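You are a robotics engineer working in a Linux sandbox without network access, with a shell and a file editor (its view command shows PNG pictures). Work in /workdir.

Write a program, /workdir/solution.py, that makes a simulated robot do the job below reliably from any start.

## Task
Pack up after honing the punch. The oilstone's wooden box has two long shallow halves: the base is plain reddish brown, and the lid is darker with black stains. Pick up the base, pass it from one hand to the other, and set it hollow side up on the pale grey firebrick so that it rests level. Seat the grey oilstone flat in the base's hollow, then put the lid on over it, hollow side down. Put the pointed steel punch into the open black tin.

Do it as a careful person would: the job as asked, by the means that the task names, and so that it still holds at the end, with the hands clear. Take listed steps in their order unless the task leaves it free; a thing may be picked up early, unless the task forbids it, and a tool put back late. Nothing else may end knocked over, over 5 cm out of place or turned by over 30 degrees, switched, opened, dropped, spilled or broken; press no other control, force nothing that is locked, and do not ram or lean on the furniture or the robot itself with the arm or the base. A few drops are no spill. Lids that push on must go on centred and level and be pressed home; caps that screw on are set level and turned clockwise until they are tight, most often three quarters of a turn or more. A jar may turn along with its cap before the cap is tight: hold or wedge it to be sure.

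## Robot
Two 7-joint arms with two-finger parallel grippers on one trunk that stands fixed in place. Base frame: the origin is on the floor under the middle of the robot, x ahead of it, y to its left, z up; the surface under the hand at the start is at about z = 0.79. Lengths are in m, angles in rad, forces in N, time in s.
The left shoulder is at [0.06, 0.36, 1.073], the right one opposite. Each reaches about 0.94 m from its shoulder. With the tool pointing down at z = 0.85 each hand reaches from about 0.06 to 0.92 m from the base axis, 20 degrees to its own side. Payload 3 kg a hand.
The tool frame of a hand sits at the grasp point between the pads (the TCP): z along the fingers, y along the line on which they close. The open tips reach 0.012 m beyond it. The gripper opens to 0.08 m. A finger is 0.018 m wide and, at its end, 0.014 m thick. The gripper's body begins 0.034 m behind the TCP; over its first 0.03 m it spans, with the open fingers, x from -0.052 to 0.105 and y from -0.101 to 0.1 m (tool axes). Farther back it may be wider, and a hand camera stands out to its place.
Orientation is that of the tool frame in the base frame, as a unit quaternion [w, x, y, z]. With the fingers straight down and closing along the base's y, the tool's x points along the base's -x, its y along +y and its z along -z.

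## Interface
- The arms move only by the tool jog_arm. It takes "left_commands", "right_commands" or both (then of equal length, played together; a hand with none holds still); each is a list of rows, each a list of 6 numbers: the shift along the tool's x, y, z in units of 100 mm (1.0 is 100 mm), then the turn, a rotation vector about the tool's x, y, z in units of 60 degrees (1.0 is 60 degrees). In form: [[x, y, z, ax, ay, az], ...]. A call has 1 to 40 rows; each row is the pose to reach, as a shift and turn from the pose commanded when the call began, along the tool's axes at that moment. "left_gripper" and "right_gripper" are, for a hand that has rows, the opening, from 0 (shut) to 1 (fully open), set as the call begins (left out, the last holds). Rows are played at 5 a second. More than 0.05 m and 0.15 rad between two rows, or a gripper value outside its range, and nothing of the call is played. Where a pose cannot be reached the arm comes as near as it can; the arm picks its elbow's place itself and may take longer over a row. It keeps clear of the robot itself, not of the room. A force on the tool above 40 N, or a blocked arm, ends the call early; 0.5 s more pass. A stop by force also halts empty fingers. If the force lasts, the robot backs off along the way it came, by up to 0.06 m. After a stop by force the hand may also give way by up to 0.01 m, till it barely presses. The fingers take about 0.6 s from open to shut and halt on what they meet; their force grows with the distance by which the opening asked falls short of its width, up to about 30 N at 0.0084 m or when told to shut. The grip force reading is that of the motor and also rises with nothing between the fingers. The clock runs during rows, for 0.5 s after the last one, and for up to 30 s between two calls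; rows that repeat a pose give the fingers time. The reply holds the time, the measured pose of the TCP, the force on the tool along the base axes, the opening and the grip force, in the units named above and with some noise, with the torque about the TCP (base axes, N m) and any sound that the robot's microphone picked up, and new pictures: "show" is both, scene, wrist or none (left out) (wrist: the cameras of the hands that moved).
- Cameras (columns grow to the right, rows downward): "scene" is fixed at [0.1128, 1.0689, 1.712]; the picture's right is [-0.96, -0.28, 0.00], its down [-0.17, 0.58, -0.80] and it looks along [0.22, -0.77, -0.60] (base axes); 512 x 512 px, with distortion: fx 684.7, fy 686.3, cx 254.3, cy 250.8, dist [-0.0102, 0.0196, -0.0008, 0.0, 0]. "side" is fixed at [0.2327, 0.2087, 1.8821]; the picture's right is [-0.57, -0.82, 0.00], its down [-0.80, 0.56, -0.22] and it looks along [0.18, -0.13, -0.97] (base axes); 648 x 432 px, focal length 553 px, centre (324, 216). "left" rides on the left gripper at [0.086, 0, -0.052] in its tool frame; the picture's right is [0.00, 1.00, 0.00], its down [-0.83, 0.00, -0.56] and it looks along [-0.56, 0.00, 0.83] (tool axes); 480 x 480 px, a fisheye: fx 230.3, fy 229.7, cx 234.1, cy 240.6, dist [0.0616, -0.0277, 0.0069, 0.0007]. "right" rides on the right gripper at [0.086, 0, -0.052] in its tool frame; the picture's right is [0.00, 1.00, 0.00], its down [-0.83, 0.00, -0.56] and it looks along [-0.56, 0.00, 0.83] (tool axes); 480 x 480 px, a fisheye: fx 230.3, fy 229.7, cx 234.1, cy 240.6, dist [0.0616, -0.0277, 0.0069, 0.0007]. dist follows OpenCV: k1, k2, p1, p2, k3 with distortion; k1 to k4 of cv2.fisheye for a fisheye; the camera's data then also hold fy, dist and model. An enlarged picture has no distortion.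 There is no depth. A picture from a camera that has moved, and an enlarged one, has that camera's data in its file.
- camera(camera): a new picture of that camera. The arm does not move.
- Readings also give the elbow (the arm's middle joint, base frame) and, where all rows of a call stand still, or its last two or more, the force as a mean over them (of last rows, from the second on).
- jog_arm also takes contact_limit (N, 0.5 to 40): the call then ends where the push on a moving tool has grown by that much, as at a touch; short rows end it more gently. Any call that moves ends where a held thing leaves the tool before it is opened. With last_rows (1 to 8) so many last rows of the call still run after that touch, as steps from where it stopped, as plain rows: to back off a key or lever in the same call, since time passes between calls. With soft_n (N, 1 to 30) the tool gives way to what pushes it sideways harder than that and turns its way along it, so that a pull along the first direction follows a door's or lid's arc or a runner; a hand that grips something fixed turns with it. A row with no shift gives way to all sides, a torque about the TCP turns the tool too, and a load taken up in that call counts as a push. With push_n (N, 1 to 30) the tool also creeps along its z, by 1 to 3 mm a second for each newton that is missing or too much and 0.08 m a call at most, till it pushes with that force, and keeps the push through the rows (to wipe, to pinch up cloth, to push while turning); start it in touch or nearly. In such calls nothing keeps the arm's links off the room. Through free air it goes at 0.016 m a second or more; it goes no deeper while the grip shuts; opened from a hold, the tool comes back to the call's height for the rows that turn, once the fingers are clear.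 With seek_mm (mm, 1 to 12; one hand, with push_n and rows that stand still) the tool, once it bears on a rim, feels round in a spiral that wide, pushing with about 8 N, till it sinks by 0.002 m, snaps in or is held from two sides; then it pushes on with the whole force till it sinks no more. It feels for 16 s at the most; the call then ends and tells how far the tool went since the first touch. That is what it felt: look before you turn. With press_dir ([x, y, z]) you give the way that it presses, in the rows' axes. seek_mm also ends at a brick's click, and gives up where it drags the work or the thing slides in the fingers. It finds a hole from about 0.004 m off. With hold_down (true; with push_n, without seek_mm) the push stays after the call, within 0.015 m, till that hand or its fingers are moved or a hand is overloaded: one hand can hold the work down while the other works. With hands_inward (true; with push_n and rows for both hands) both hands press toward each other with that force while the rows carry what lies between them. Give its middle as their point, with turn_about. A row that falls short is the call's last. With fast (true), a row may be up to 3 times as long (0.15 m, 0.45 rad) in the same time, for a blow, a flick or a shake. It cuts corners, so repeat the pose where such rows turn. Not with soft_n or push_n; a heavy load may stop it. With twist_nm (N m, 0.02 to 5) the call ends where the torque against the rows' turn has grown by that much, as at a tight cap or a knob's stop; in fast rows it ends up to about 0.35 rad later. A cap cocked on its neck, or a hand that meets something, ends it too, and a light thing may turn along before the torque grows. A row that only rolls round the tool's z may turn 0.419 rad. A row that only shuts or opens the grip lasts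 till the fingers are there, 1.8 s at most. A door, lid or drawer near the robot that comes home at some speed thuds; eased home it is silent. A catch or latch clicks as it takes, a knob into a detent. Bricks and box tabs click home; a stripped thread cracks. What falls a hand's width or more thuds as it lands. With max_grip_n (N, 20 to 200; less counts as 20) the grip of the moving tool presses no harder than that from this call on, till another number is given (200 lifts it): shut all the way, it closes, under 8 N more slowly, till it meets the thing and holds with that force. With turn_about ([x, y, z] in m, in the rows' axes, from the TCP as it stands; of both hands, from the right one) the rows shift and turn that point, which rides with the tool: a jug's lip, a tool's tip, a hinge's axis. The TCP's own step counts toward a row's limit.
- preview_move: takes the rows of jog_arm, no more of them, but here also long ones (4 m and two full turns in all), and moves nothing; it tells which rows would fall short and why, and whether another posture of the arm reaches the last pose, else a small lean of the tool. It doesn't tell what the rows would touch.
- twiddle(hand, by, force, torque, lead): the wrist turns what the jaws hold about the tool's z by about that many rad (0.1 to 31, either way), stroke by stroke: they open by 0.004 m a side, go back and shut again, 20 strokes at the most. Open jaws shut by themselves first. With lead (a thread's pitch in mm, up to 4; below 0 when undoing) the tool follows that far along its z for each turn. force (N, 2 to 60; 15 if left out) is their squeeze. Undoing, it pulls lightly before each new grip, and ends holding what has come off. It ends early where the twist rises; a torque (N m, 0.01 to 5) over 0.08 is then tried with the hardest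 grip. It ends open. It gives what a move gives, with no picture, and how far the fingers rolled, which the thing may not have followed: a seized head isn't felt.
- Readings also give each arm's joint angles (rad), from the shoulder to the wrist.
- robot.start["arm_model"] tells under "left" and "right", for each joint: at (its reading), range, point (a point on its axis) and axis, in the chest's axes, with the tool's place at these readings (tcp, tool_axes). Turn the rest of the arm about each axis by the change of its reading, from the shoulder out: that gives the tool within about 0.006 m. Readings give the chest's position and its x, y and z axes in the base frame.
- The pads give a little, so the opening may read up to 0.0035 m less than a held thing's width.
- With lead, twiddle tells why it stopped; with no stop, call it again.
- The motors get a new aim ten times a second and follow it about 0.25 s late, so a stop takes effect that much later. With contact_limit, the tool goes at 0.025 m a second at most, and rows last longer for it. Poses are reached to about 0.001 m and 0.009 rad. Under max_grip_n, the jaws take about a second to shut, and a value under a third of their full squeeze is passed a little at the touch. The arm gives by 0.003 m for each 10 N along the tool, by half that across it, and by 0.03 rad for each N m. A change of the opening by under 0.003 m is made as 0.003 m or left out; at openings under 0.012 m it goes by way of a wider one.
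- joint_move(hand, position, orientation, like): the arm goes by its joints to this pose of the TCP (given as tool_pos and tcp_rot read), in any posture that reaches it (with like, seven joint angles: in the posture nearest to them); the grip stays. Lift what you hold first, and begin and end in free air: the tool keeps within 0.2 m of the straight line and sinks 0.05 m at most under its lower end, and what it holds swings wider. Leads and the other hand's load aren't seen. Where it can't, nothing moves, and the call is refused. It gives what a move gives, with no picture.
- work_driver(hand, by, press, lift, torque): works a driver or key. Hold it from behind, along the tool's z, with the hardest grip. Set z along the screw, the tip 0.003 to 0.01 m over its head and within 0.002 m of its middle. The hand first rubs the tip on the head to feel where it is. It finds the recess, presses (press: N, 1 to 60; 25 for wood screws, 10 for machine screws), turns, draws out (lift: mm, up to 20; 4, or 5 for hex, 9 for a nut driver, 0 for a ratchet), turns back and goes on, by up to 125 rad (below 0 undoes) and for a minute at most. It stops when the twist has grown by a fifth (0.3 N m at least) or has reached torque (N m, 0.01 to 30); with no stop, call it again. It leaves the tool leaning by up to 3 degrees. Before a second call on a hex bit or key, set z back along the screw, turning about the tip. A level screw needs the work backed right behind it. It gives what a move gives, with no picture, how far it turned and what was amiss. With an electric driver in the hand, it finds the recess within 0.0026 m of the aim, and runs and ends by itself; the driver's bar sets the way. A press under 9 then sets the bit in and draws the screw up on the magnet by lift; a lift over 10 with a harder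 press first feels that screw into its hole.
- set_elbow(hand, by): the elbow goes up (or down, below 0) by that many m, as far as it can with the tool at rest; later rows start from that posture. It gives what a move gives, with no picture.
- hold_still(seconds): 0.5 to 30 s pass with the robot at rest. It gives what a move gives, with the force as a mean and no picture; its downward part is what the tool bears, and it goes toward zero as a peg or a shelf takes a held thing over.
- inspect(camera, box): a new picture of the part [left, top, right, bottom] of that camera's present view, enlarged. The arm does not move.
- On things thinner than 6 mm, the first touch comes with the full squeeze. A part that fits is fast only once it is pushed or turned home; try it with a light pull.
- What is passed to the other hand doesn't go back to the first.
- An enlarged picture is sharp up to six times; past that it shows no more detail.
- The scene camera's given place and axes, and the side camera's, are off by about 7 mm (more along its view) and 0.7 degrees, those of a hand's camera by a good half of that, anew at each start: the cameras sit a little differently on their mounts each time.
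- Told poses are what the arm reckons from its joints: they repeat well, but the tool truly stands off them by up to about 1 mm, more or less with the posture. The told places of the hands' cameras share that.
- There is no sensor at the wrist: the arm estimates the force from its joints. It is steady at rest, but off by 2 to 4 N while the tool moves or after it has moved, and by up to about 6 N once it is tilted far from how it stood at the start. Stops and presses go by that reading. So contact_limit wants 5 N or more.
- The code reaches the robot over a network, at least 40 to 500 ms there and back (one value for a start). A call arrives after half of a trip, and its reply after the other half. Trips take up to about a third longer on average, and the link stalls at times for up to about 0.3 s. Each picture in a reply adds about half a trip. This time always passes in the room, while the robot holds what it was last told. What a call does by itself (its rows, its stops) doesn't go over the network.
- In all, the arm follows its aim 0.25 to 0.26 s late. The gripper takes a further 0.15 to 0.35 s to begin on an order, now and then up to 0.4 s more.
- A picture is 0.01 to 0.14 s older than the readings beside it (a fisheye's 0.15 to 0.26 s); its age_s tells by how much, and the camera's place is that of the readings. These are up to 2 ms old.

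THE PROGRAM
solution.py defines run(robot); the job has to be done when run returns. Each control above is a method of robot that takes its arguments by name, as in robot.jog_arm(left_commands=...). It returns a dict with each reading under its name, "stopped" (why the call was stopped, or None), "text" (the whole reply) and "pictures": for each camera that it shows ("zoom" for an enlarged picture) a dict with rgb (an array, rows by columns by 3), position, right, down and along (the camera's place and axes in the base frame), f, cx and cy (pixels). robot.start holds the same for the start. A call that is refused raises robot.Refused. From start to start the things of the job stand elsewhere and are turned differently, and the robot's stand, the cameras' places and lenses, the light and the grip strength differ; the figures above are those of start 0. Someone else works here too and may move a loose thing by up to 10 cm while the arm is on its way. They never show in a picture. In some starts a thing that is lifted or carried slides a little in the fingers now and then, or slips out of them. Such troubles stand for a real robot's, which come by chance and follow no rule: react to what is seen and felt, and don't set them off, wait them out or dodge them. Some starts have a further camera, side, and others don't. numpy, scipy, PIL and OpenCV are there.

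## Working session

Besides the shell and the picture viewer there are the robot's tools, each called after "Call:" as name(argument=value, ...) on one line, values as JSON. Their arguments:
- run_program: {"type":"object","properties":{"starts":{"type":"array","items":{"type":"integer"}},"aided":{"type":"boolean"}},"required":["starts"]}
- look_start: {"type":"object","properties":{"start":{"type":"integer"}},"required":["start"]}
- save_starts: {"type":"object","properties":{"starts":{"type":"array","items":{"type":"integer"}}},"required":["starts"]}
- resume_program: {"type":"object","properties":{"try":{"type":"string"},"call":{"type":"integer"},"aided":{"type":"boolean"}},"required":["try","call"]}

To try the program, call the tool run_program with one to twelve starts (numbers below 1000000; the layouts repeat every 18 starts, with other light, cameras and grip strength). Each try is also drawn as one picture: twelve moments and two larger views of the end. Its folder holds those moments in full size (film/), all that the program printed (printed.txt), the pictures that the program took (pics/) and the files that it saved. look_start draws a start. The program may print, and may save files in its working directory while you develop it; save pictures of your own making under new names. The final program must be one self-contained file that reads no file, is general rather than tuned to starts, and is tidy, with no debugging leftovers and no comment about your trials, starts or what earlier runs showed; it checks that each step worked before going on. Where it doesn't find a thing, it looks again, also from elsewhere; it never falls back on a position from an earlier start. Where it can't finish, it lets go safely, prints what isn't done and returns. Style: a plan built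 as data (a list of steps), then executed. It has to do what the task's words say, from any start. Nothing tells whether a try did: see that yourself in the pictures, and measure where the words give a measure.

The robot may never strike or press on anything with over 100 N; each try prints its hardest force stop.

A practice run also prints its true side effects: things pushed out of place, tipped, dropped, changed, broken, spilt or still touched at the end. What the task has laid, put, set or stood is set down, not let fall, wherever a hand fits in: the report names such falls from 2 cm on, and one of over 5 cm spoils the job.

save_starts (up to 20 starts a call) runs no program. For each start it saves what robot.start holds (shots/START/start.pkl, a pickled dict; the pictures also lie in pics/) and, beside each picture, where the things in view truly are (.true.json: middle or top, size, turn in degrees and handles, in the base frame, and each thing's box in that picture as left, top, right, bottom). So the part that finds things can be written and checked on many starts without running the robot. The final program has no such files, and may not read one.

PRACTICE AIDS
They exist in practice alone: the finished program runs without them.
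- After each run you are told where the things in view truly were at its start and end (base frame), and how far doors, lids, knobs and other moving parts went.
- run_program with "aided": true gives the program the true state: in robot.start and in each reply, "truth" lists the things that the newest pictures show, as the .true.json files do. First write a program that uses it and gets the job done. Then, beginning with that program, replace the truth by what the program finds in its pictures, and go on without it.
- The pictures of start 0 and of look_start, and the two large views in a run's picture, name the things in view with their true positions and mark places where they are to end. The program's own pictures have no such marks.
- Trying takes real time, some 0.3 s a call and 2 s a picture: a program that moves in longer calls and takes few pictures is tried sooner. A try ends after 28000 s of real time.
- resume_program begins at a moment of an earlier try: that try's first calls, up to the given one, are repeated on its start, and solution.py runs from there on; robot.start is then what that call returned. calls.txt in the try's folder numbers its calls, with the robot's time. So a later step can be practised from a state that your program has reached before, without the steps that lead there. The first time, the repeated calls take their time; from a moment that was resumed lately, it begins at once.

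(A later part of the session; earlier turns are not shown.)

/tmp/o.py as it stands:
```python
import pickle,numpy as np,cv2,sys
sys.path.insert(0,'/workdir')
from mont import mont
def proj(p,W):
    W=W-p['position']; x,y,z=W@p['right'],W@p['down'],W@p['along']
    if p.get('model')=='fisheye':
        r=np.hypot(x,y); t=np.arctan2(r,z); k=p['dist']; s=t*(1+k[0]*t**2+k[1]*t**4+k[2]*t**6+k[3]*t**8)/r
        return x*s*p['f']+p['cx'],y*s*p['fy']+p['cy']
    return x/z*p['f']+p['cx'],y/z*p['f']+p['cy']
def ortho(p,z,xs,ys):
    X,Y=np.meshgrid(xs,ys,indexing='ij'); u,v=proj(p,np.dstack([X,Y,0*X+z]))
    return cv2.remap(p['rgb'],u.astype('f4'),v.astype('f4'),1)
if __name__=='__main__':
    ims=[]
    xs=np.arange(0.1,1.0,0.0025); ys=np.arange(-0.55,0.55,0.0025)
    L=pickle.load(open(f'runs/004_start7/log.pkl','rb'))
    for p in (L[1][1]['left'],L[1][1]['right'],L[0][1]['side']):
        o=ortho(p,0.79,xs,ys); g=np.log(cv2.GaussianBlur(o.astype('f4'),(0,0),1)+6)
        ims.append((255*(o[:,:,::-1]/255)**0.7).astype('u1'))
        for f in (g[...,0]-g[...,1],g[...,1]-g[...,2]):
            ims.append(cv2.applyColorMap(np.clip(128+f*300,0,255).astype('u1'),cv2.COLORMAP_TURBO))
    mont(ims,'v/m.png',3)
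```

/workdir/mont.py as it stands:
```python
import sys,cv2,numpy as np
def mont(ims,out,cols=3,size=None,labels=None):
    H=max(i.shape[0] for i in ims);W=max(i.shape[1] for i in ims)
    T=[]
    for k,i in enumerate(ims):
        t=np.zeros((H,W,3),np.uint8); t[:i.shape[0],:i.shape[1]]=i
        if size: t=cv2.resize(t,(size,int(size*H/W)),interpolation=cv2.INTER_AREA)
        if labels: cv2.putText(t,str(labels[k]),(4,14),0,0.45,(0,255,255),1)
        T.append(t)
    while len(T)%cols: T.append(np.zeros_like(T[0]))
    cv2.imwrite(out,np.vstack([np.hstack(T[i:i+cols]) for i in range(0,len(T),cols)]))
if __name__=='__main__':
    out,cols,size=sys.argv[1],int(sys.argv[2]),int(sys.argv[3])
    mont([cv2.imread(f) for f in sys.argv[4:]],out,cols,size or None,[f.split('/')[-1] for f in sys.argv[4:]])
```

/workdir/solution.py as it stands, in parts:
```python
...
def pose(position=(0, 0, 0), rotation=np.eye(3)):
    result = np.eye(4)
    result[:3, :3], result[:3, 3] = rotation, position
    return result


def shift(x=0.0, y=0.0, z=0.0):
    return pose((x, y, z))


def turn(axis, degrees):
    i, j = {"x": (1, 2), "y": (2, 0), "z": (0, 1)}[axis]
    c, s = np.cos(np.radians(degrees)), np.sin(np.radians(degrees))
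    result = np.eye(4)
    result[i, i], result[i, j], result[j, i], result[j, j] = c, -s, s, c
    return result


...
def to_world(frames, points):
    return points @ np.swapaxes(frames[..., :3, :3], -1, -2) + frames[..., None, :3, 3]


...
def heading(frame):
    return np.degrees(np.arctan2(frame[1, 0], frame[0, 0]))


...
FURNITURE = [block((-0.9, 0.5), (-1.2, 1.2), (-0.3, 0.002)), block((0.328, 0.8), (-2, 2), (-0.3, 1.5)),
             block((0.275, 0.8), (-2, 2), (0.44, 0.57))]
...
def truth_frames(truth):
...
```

```bash
cd /workdir
python3 - <<'E'
import pickle,cv2,numpy as np,sys,json,glob
sys.path.insert(0,'/tmp')
from o import proj
from mont import mont
from solution import *
ims=[]
for s in (0,3,5,6,10,12,14,16):
    d=pickle.load(open(f'shots/{s}/start.pkl','rb'))
    T=truth_frames(sum([json.load(open(f))['things'] for f in glob.glob(f'shots/{s}/pics/*.true.json')],[]))
    t=pose(T['spool'][:3,3]*[1,1,0])@turn('z',heading(T['spool'])+90)@shift(0.129,-0.275,0)
    p=d['pictures']['scene']; im=(255*(p['rgb'][:,:,::-1]/255)**0.7).astype('u1').copy()
    u,v=proj(p,to_world(t,np.array([[-0.08,-0.371,0.941]])))
    cv2.circle(im,(int(u[0]),int(v[0])),12,(0,255,0),1); ims.append(im)
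mont(ims,'v/m.png',4,380)
E
```

```text
(no output)
```

View /workdir/v/m.png

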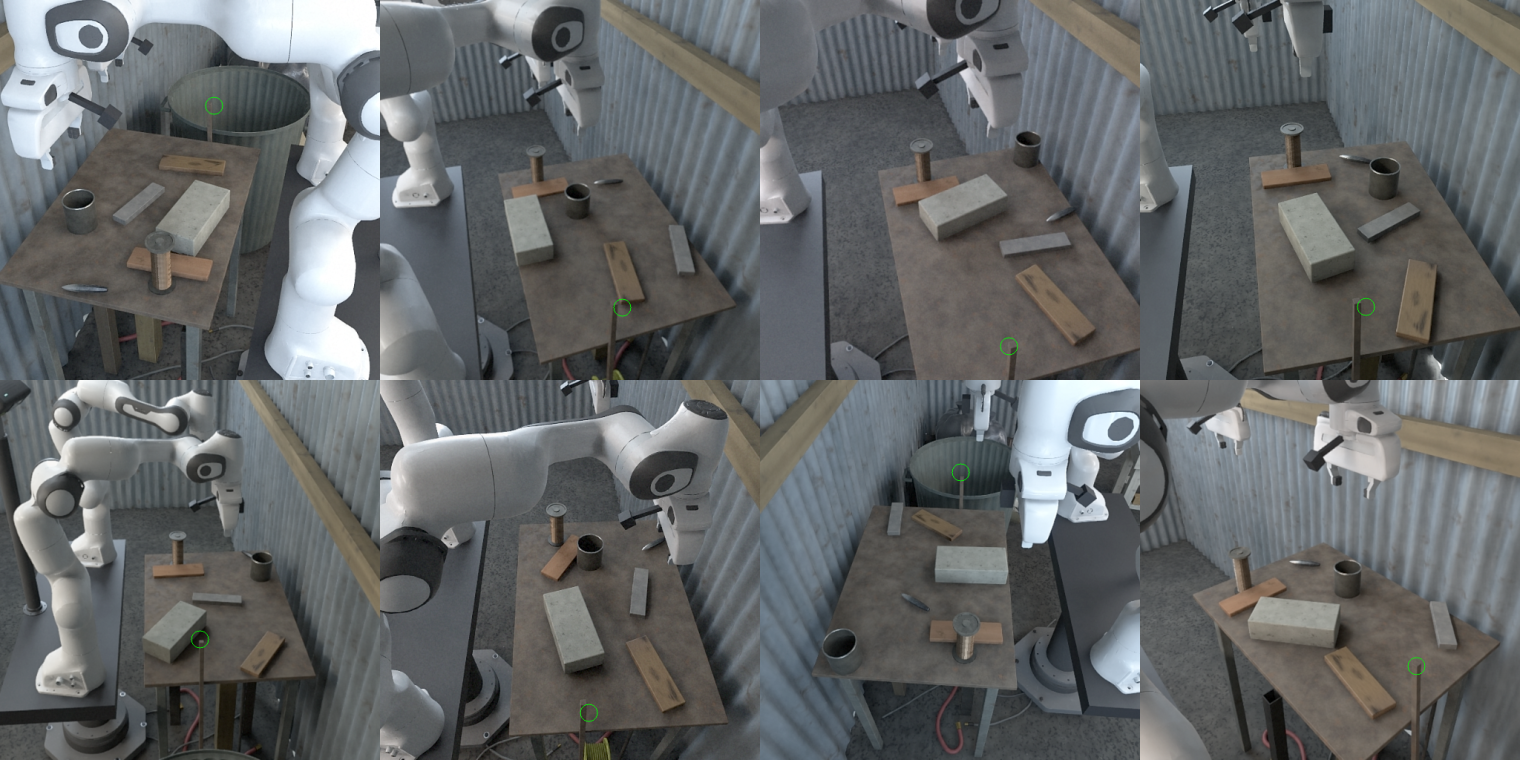

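```bash
cd /workdir && ls -la && ls src runs && wc -l src/*
```

```text
total 108
drwxr-xr-x  8 agent agent  4096 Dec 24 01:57 .
drwxr-xr-x 22 root  root   4096 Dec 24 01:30 ..
-rw-r--r--  1 agent agent   112 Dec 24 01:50 build_truth.sh
-rw-r--r--  1 agent agent   893 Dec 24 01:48 dev.py
-rw-r--r--  1 agent agent   768 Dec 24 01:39 mont.py
drwxr-xr-x  2 agent agent  4096 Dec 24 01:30 pics
-rw-r--r--  1 agent agent  1305 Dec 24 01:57 recorder.py
drwxr-xr-x 22 agent agent  4096 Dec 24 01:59 runs
drwxr-xr-x 20 agent agent  4096 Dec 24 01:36 shots
-rw-r--r--  1 agent agent 50177 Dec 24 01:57 solution.py
drwxr-xr-x  2 agent agent  4096 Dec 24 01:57 src
drwxr-xr-x  3 agent agent  4096 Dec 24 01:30 start0
-rw-r--r--  1 agent agent  1131 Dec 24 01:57 truth_eyes.py
drwxr-xr-x  2 agent agent  4096 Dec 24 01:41 v
runs:
002_start0
003_start0
004_start13
004_start7
005_start18
005_start19
005_start20
005_start21
005_start22
005_start23
005_start24
005_start25
005_start26
006_start0
007_start1
007_start13
007_start2
007_start4
007_start8
007_start9

src:
10_geometry.py
15_shapes.py
20_arm.py
30_rig.py
50_planner.py
60_job.py
   99 src/10_geometry.py
  151 src/15_shapes.py
   85 src/20_arm.py
  110 src/30_rig.py
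  302 src/50_planner.py
  216 src/60_job.py
  963 total
```

```bash
cd /workdir && cat src/10_geometry.py src/15_shapes.py src/20_arm.py
```

```text
"""Pack up after honing: box base onto the firebrick, oilstone in, lid on, punch into the tin."""
import functools
import itertools
from dataclasses import dataclass

import cv2
import numpy as np
from scipy import ndimage
from scipy.spatial.transform import Rotation

HANDS = ("left", "right")
OTHER = {"left": "right", "right": "left"}
SIDE = {"left": 1.0, "right": -1.0}
UP = np.array([0.0, 0.0, 1.0])


class Trouble(Exception):
    """A step did not go as planned."""


# ---------------------------------------------------------------- poses (4 x 4 matrices)

def pose(position=(0, 0, 0), rotation=np.eye(3)):
    result = np.eye(4)
    result[:3, :3], result[:3, 3] = rotation, position
    return result


def shift(x=0.0, y=0.0, z=0.0):
    return pose((x, y, z))


def turn(axis, degrees):
    i, j = {"x": (1, 2), "y": (2, 0), "z": (0, 1)}[axis]
    c, s = np.cos(np.radians(degrees)), np.sin(np.radians(degrees))
    result = np.eye(4)
    result[i, i], result[i, j], result[j, i], result[j, j] = c, -s, s, c
    return result


def inverse(frames):
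    return np.linalg.inv(frames)


def to_world(frames, points):
    return points @ np.swapaxes(frames[..., :3, :3], -1, -2) + frames[..., None, :3, 3]


def to_local(frame, points):
    return (points - frame[:3, 3]) @ frame[:3, :3]


def norm(vectors):
    return np.sqrt(np.einsum("...i,...i", vectors, vectors))


def unit(vectors):
    return vectors / np.maximum(norm(vectors), 1e-12)[..., None]


def rotation_vector(matrices):
    return Rotation.from_matrix(matrices[..., :3, :3]).as_rotvec()


def difference(a, b):
    """Distance and angle between two poses."""
    return norm(a[:3, 3] - b[:3, 3]), norm(rotation_vector(inverse(a) @ b))


def heading(frame):
    return np.degrees(np.arctan2(frame[1, 0], frame[0, 0]))


def tilt(frame):
    return np.degrees(np.arccos(np.clip(frame[2, 2], -1, 1)))


def nudged(frame, change):
    """The frame shifted by change[:3] and turned by change[3:], both in its own axes."""
    return frame @ pose(change[:3], Rotation.from_rotvec(change[3:]).as_matrix())


def change_between(a, b):
    relative = inverse(a) @ b
    return np.r_[relative[:3, 3], rotation_vector(relative)]


def line(a, b, step=0.015):
    """Evenly spaced poses that lead from a straight to b."""
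    change = change_between(a, b)
    count = int(max(norm(change[:3]) / step, norm(change[3:]) / 0.1)) + 2
    return np.array([nudged(a, change * part) for part in np.linspace(0, 1, count)])


def pointing_down(position, yaw=0.0, lean=0.0):
    """Tool pose with the fingers down; a lean of 34 degrees points the hand's camera down instead."""
    return pose(position) @ turn("z", yaw) @ turn("y", 180 + lean)


# ---------------------------------------------------------------- shapes

@dataclass
class Solid:
    """A box, a ball, or a rod or thin tube along its z, given by its half sizes."""
    frame: np.ndarray
    half: np.ndarray
    kind: str = "box"

    def at(self, frame):
        return Solid(frame @ self.frame, self.half, self.kind)

    def distance(self, points):
        local = np.abs(to_local(self.frame, points))
        if self.kind == "ball":
            return norm(local) - self.half[0]
        if self.kind == "box":
            beyond = local - self.half
        else:
            outward = norm(local[..., :2]) - self.half[0]
            if self.kind == "tube":
                outward = np.abs(outward + TIN_WALL / 2) - TIN_WALL / 2
            beyond = np.stack([outward, local[..., 2] - self.half[2]], axis=-1)
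        return norm(np.maximum(beyond, 0)) + np.minimum(beyond.max(axis=-1), 0)

    def hit(self, origin, rays, grow=0.0):
        """How far each unit ray from origin goes until it meets the solid."""
        start, half = to_local(self.frame, origin), self.half + grow
        result = np.full(len(rays), np.inf)
        ahead = np.maximum(rays @ (self.frame[:3, 3] - origin), 0)
        near = start @ start - ahead ** 2 < half @ half
        rays = rays[near] @ self.frame[:3, :3] + 1e-12
        first, second = (-half - start) / rays, (half - start) / rays
        enter, leave = np.minimum(first, second).max(axis=1), np.maximum(first, second).min(axis=1)
        if self.kind != "box":
            a, b = norm(rays[:, :2]) ** 2, rays[:, :2] @ start[:2]
            root = np.sqrt(np.maximum(b * b - a * (start[:2] @ start[:2] - half[0] ** 2), 0))
            enter, leave = np.maximum(enter, (-b - root) / a), np.minimum(leave, (-b + root) / a)
        result[near] = np.where((enter < leave) & (enter > 0), enter, np.inf)
        return result

    def skin(self, spacing):
        """Points that cover the surface, edges included."""
        ticks = [np.linspace(-1, 1, int(2 * h / spacing) + 2) for h in self.half]
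        grid = np.stack(np.meshgrid(*ticks), axis=-1).reshape(-1, 3)
        grid = grid[np.abs(grid).max(axis=1) > 0.999]
        if self.kind != "box":
            grid[:, :2] /= np.maximum(1, norm(grid[:, :2]))[:, None]
        return to_world(self.frame, grid * self.half)


def block(x, y, z):
    spans = np.array([x, y, z], float)
    return Solid(pose(spans.mean(axis=1)), np.abs(spans[:, 1] - spans[:, 0]) / 2)


def rod(radius, bottom, top, kind="rod"):
    return Solid(shift(z=(bottom + top) / 2), np.array([radius, radius, (top - bottom) / 2]), kind)


def distance(solids, points):
    result = np.full(points.shape[:-1], np.inf)
    for solid in solids:
        result = np.minimum(result, solid.distance(points))
    return result


def gaps(solids, frames, skin, ample=0.04):
    """The room, up to ample, between the solids and a body's skin in each of the frames."""
    result = np.full(len(frames), ample)
    middle = (skin.min(axis=0) + skin.max(axis=0)) / 2
    middles, extent = to_world(frames, middle[None])[:, 0], norm(skin - middle).max()
    for solid in solids:
        near = np.flatnonzero(solid.distance(middles) < extent + ample)
        for part in np.array_split(near, len(near) // 200 + 1):
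            part = part[result[part] > -0.01]
            if len(part):
                result[part] = np.minimum(result[part], solid.distance(to_world(frames[part], skin)).min(axis=1))
    return result


# Each thing's frame is in its middle, x along its length (the punch's point is at +x), and z is up
# when it lies as it should in the end.
HALF = {"table": np.array([0.27, 0.37, 0.002]), "brick": np.array([0.115, 0.055, 0.032]),
        "base": np.array([0.1015, 0.033, 0.008]), "lid": np.array([0.1015, 0.033, 0.00875]),
        "stone": np.array([0.091, 0.0225, 0.009]), "tin": np.array([0.042, 0.042, 0.044]),
        "spool": np.array([0.034, 0.034, 0.069]), "punch": np.array([0.055, 0.0085, 0.0085])}
THINGS = ("brick", "base", "lid", "stone", "tin", "spool", "punch")
HOLLOW_SIDE = {"base": 1.0, "lid": -1.0}
HOLLOW = np.array([0.0935, 0.025])
HOLLOW_DEPTH = 0.010
TABLE_TOP = 0.79
TIN_WALL = 0.003
PUNCH_PROFILE = np.array([[-0.055, -0.040, -0.020, 0.0, 0.020, 0.035, 0.047, 0.055],
                          [0.0050, 0.0068, 0.0084, 0.009, 0.0087, 0.0072, 0.0042, 0.0005]])
SOLIDS = {name: [Solid(np.eye(4), HALF[name])] for name in ("table", "brick", "base", "lid", "stone")}
SOLIDS["tin"] = [rod(0.042, -0.044, 0.044, "tube")]
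SOLIDS["spool"] = [rod(0.034, -0.069, -0.063), rod(0.020, -0.063, 0.073), rod(0.034, 0.063, 0.069)]
SOLIDS["punch"] = [rod(radius, a, b).at(turn("y", 90)) for radius, a, b in
                   ((0.0065, -0.055, -0.035), (0.009, -0.035, 0.037), (0.005, 0.037, 0.055))]
# In the table's frame, whose x points away from the robot: its top, the wall behind, the wall's rail.
FURNITURE = [block((-0.9, 0.5), (-1.2, 1.2), (-0.3, 0.002)), block((0.328, 0.8), (-2, 2), (-0.3, 1.5)),
             block((0.275, 0.8), (-2, 2), (0.44, 0.57))]

# In the tool's frame: the gripper's body, the block on its back, the camera with its stalk, the wrist.
HAND_BODY = [block((-0.021, 0.021), (-0.102, 0.102), (-0.112, -0.034)),
             block((-0.052, -0.021), (-0.016, 0.016), (-0.084, -0.046)),
             block((-0.031, 0.031), (-0.045, 0.045), (-0.112, -0.075)),
             block((0.030, 0.082), (-0.006, 0.006), (-0.100, -0.070)),
             Solid(shift(0.094, 0, -0.066) @ turn("y", -34.2), np.full(3, 0.0135))]
WRIST_BALLS = np.array([[0, 0, -0.135, 0.05], [0, 0, -0.19, 0.052], [0, 0, -0.25, 0.056],
                        [0.045, 0.045, -0.128, 0.027], [0, -0.08, -0.118, 0.02]])
CAMERA_MOUNT = shift(0.0863, 0, -0.0512) @ turn("y", -34.23) @ turn("z", 90)
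FINGERTIP = 0.012
FULL_OPENING = 0.08
STRAIGHT_ELBOW = 0.62


def hand_solids(opening):
    fingers = []
    for side in (-1, 1):
        for width, inner, outer, z in ((0.009, 0.0, 0.0145, (-0.007, FINGERTIP)),
                                       (0.0100, 0.006, 0.021, (-0.018, -0.007)),
                                       (0.0105, 0.011, 0.0265, (-0.034, -0.018))):
            fingers.append(block((-width, width), side * (opening / 2 + np.array([inner, outer])), z))
    return fingers + HAND_BODY


@functools.cache
def hand_skin(opening):
    return np.vstack([solid.skin(0.005 if k < 6 else 0.013) for k, solid in enumerate(hand_solids(opening))])


@functools.cache
def thing_skin(name):
    return np.vstack([solid.skin(0.009) for solid in SOLIDS[name]])


def placed(solids, frame):
    return [solid.at(frame) for solid in solids]


def lowest(name, frames):
    """Height of the thing's lowest point."""
    if name == "punch":
        slope = frames[..., 2, 0, None]
        return frames[..., 2, 3] + (slope * PUNCH_PROFILE[0]
                                    - np.sqrt(np.maximum(1 - slope ** 2, 0)) * PUNCH_PROFILE[1]).min(axis=-1)
    return frames[..., 2, 3] - np.abs(frames[..., 2, :3]) @ HALF[name]


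# ---------------------------------------------------------------- arm kinematics

class Arm:
    """Forward and inverse kinematics of one arm, for many postures at once."""

    def __init__(self, start, hand):
        model = start["arm_model"][hand]
        chest = pose(start["chest position"], np.array(start["chest axes"]).T)
        self.zero = np.array(model["at"])
        self.low, self.high = np.array(model["range"]).T
        self.points = to_world(chest, np.array(model["point"]))
        self.axes = unit(np.array(model["axis"]) @ chest[:3, :3].T)
        axes = Rotation.from_matrix(np.array(model["tool_axes"]).T).as_matrix()
        self.tool = chest @ pose(model["tcp"], axes)
        self.skews = [np.cross(np.eye(3), axis) for axis in self.axes]
        self.easy = np.array([0.3, 0.0, 0.0, 2.0, 0.0, 1.2, (self.low[6] + self.high[6]) / 2])

    def forward(self, joints):
        """Tool poses, and a point on each joint's axis with that axis."""
        count = len(joints)
        frames = np.tile(np.eye(4), (count, 1, 1))
        link = frames.copy()
        points, axes = np.empty((count, 7, 3)), np.empty((count, 7, 3))
        for i, skew in enumerate(self.skews):
            points[:, i] = frames[:, :3, :3] @ self.points[i] + frames[:, :3, 3]
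            axes[:, i] = frames[:, :3, :3] @ self.axes[i]
            angle = (joints[:, i] - self.zero[i])[:, None, None]
            link[:, :3, :3] = np.eye(3) + np.sin(angle) * skew + (1 - np.cos(angle)) * (skew @ skew)
            link[:, :3, 3] = self.points[i] - link[:, :3, :3] @ self.points[i]
            frames = frames @ link
        return frames @ self.tool, points, axes

    def solve(self, goals, seeds, rounds=40, relax=0.15):
        """Postures for the goals, found from the seeds, and whether each goal is met."""
        joints = np.broadcast_to(seeds, (len(goals), 7)).copy()
        for k in range(rounds + 1):
            tools, points, axes = self.forward(joints)
            error = np.hstack([goals[:, :3, 3] - tools[:, :3, 3],
                               0.3 * rotation_vector(goals[:, :3, :3] @ tools[:, :3, :3].transpose(0, 2, 1))])
            if k == rounds:
                return joints, norm(error) < 0.001
            columns = np.dstack([np.cross(axes, tools[:, None, :3, 3] - points), 0.3 * axes])
            jacobian = columns.transpose(0, 2, 1)
            wish = 2 * (np.clip(joints, self.low + 0.45, self.high - 0.45) - joints)
            wish[:, 2] -= joints[:, 2]
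            wish *= relax if k < rounds - 8 else 0.0
            rest = error[..., None] - jacobian @ wish[..., None]
            step = wish + (columns @ np.linalg.solve(jacobian @ columns + 4e-4 * np.eye(6), rest))[..., 0]
            step /= np.maximum(1.0, np.abs(step).max(axis=1, keepdims=True) / 0.4)
            joints = np.clip(joints + step, self.low + 0.05, self.high - 0.05)
            joints[:, 3] = np.maximum(joints[:, 3], STRAIGHT_ELBOW)

    def strain(self, joints):
        """How near postures come to joint limits, to a stretched arm and to a straight wrist."""
        room = np.minimum(joints - self.low, self.high - joints)
        limits = (np.maximum(0, 1 - room / 0.45) ** 2).sum(axis=1)
        stretched = np.maximum(0, 1 - (joints[:, 3] - STRAIGHT_ELBOW) / 0.4) ** 2
        wrist = np.maximum(0, 1 - joints[:, 5] / 0.5) ** 2
        return limits + stretched + wrist + 0.2 * joints[:, 2] ** 2 + 0.03 * joints[:, 4] ** 2

    def postures(self, goals):
        """The easiest posture for each goal and its strain, which is infinite out of reach."""
        goals = np.asarray(goals)
        seeds = np.tile(self.easy, (2, len(goals), 1))
        seeds[0, :, 6] -= 1.5
        seeds[1, :, 6] += 1.5
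        joints, met = self.solve(np.concatenate([goals, goals]), seeds.reshape(-1, 7))
        strain = np.where(met, self.strain(joints), np.inf).reshape(2, -1)
        best, each = strain.argmin(axis=0), np.arange(len(goals))
        return joints.reshape(2, -1, 7)[best, each], strain[best, each]

    def balls(self, joints):
        """Middles and radii of balls that cover the arm from the shoulder to the flange."""
        tools, points, axes = self.forward(joints)
        shoulder, elbow, wrist, aside = points[:, 0], points[:, 3], points[:, 4], axes[:, 5]
        back = axes[:, 4] * np.sign(np.einsum("ni,ni->n", axes[:, 4], elbow - wrist))[:, None]
        cover = [(shoulder, 0.13), ((shoulder + points[:, 2]) / 2, 0.09), (elbow, 0.12),
                 (wrist + 0.32 * back, 0.07), (wrist + 0.23 * back + 0.015 * aside, 0.07),
                 (wrist + 0.15 * back + 0.07 * aside, 0.045), (wrist + 0.08 * back + 0.085 * aside, 0.045),
                 (wrist + 0.07 * aside, 0.06), (wrist, 0.06)]
        middles = np.stack([middle for middle, _ in cover], axis=1)
        radii = np.array([radius for _, radius in cover])
        return np.hstack([middles, to_world(tools, WRIST_BALLS[:, :3])]), np.r_[radii, WRIST_BALLS[:, 3]]
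```

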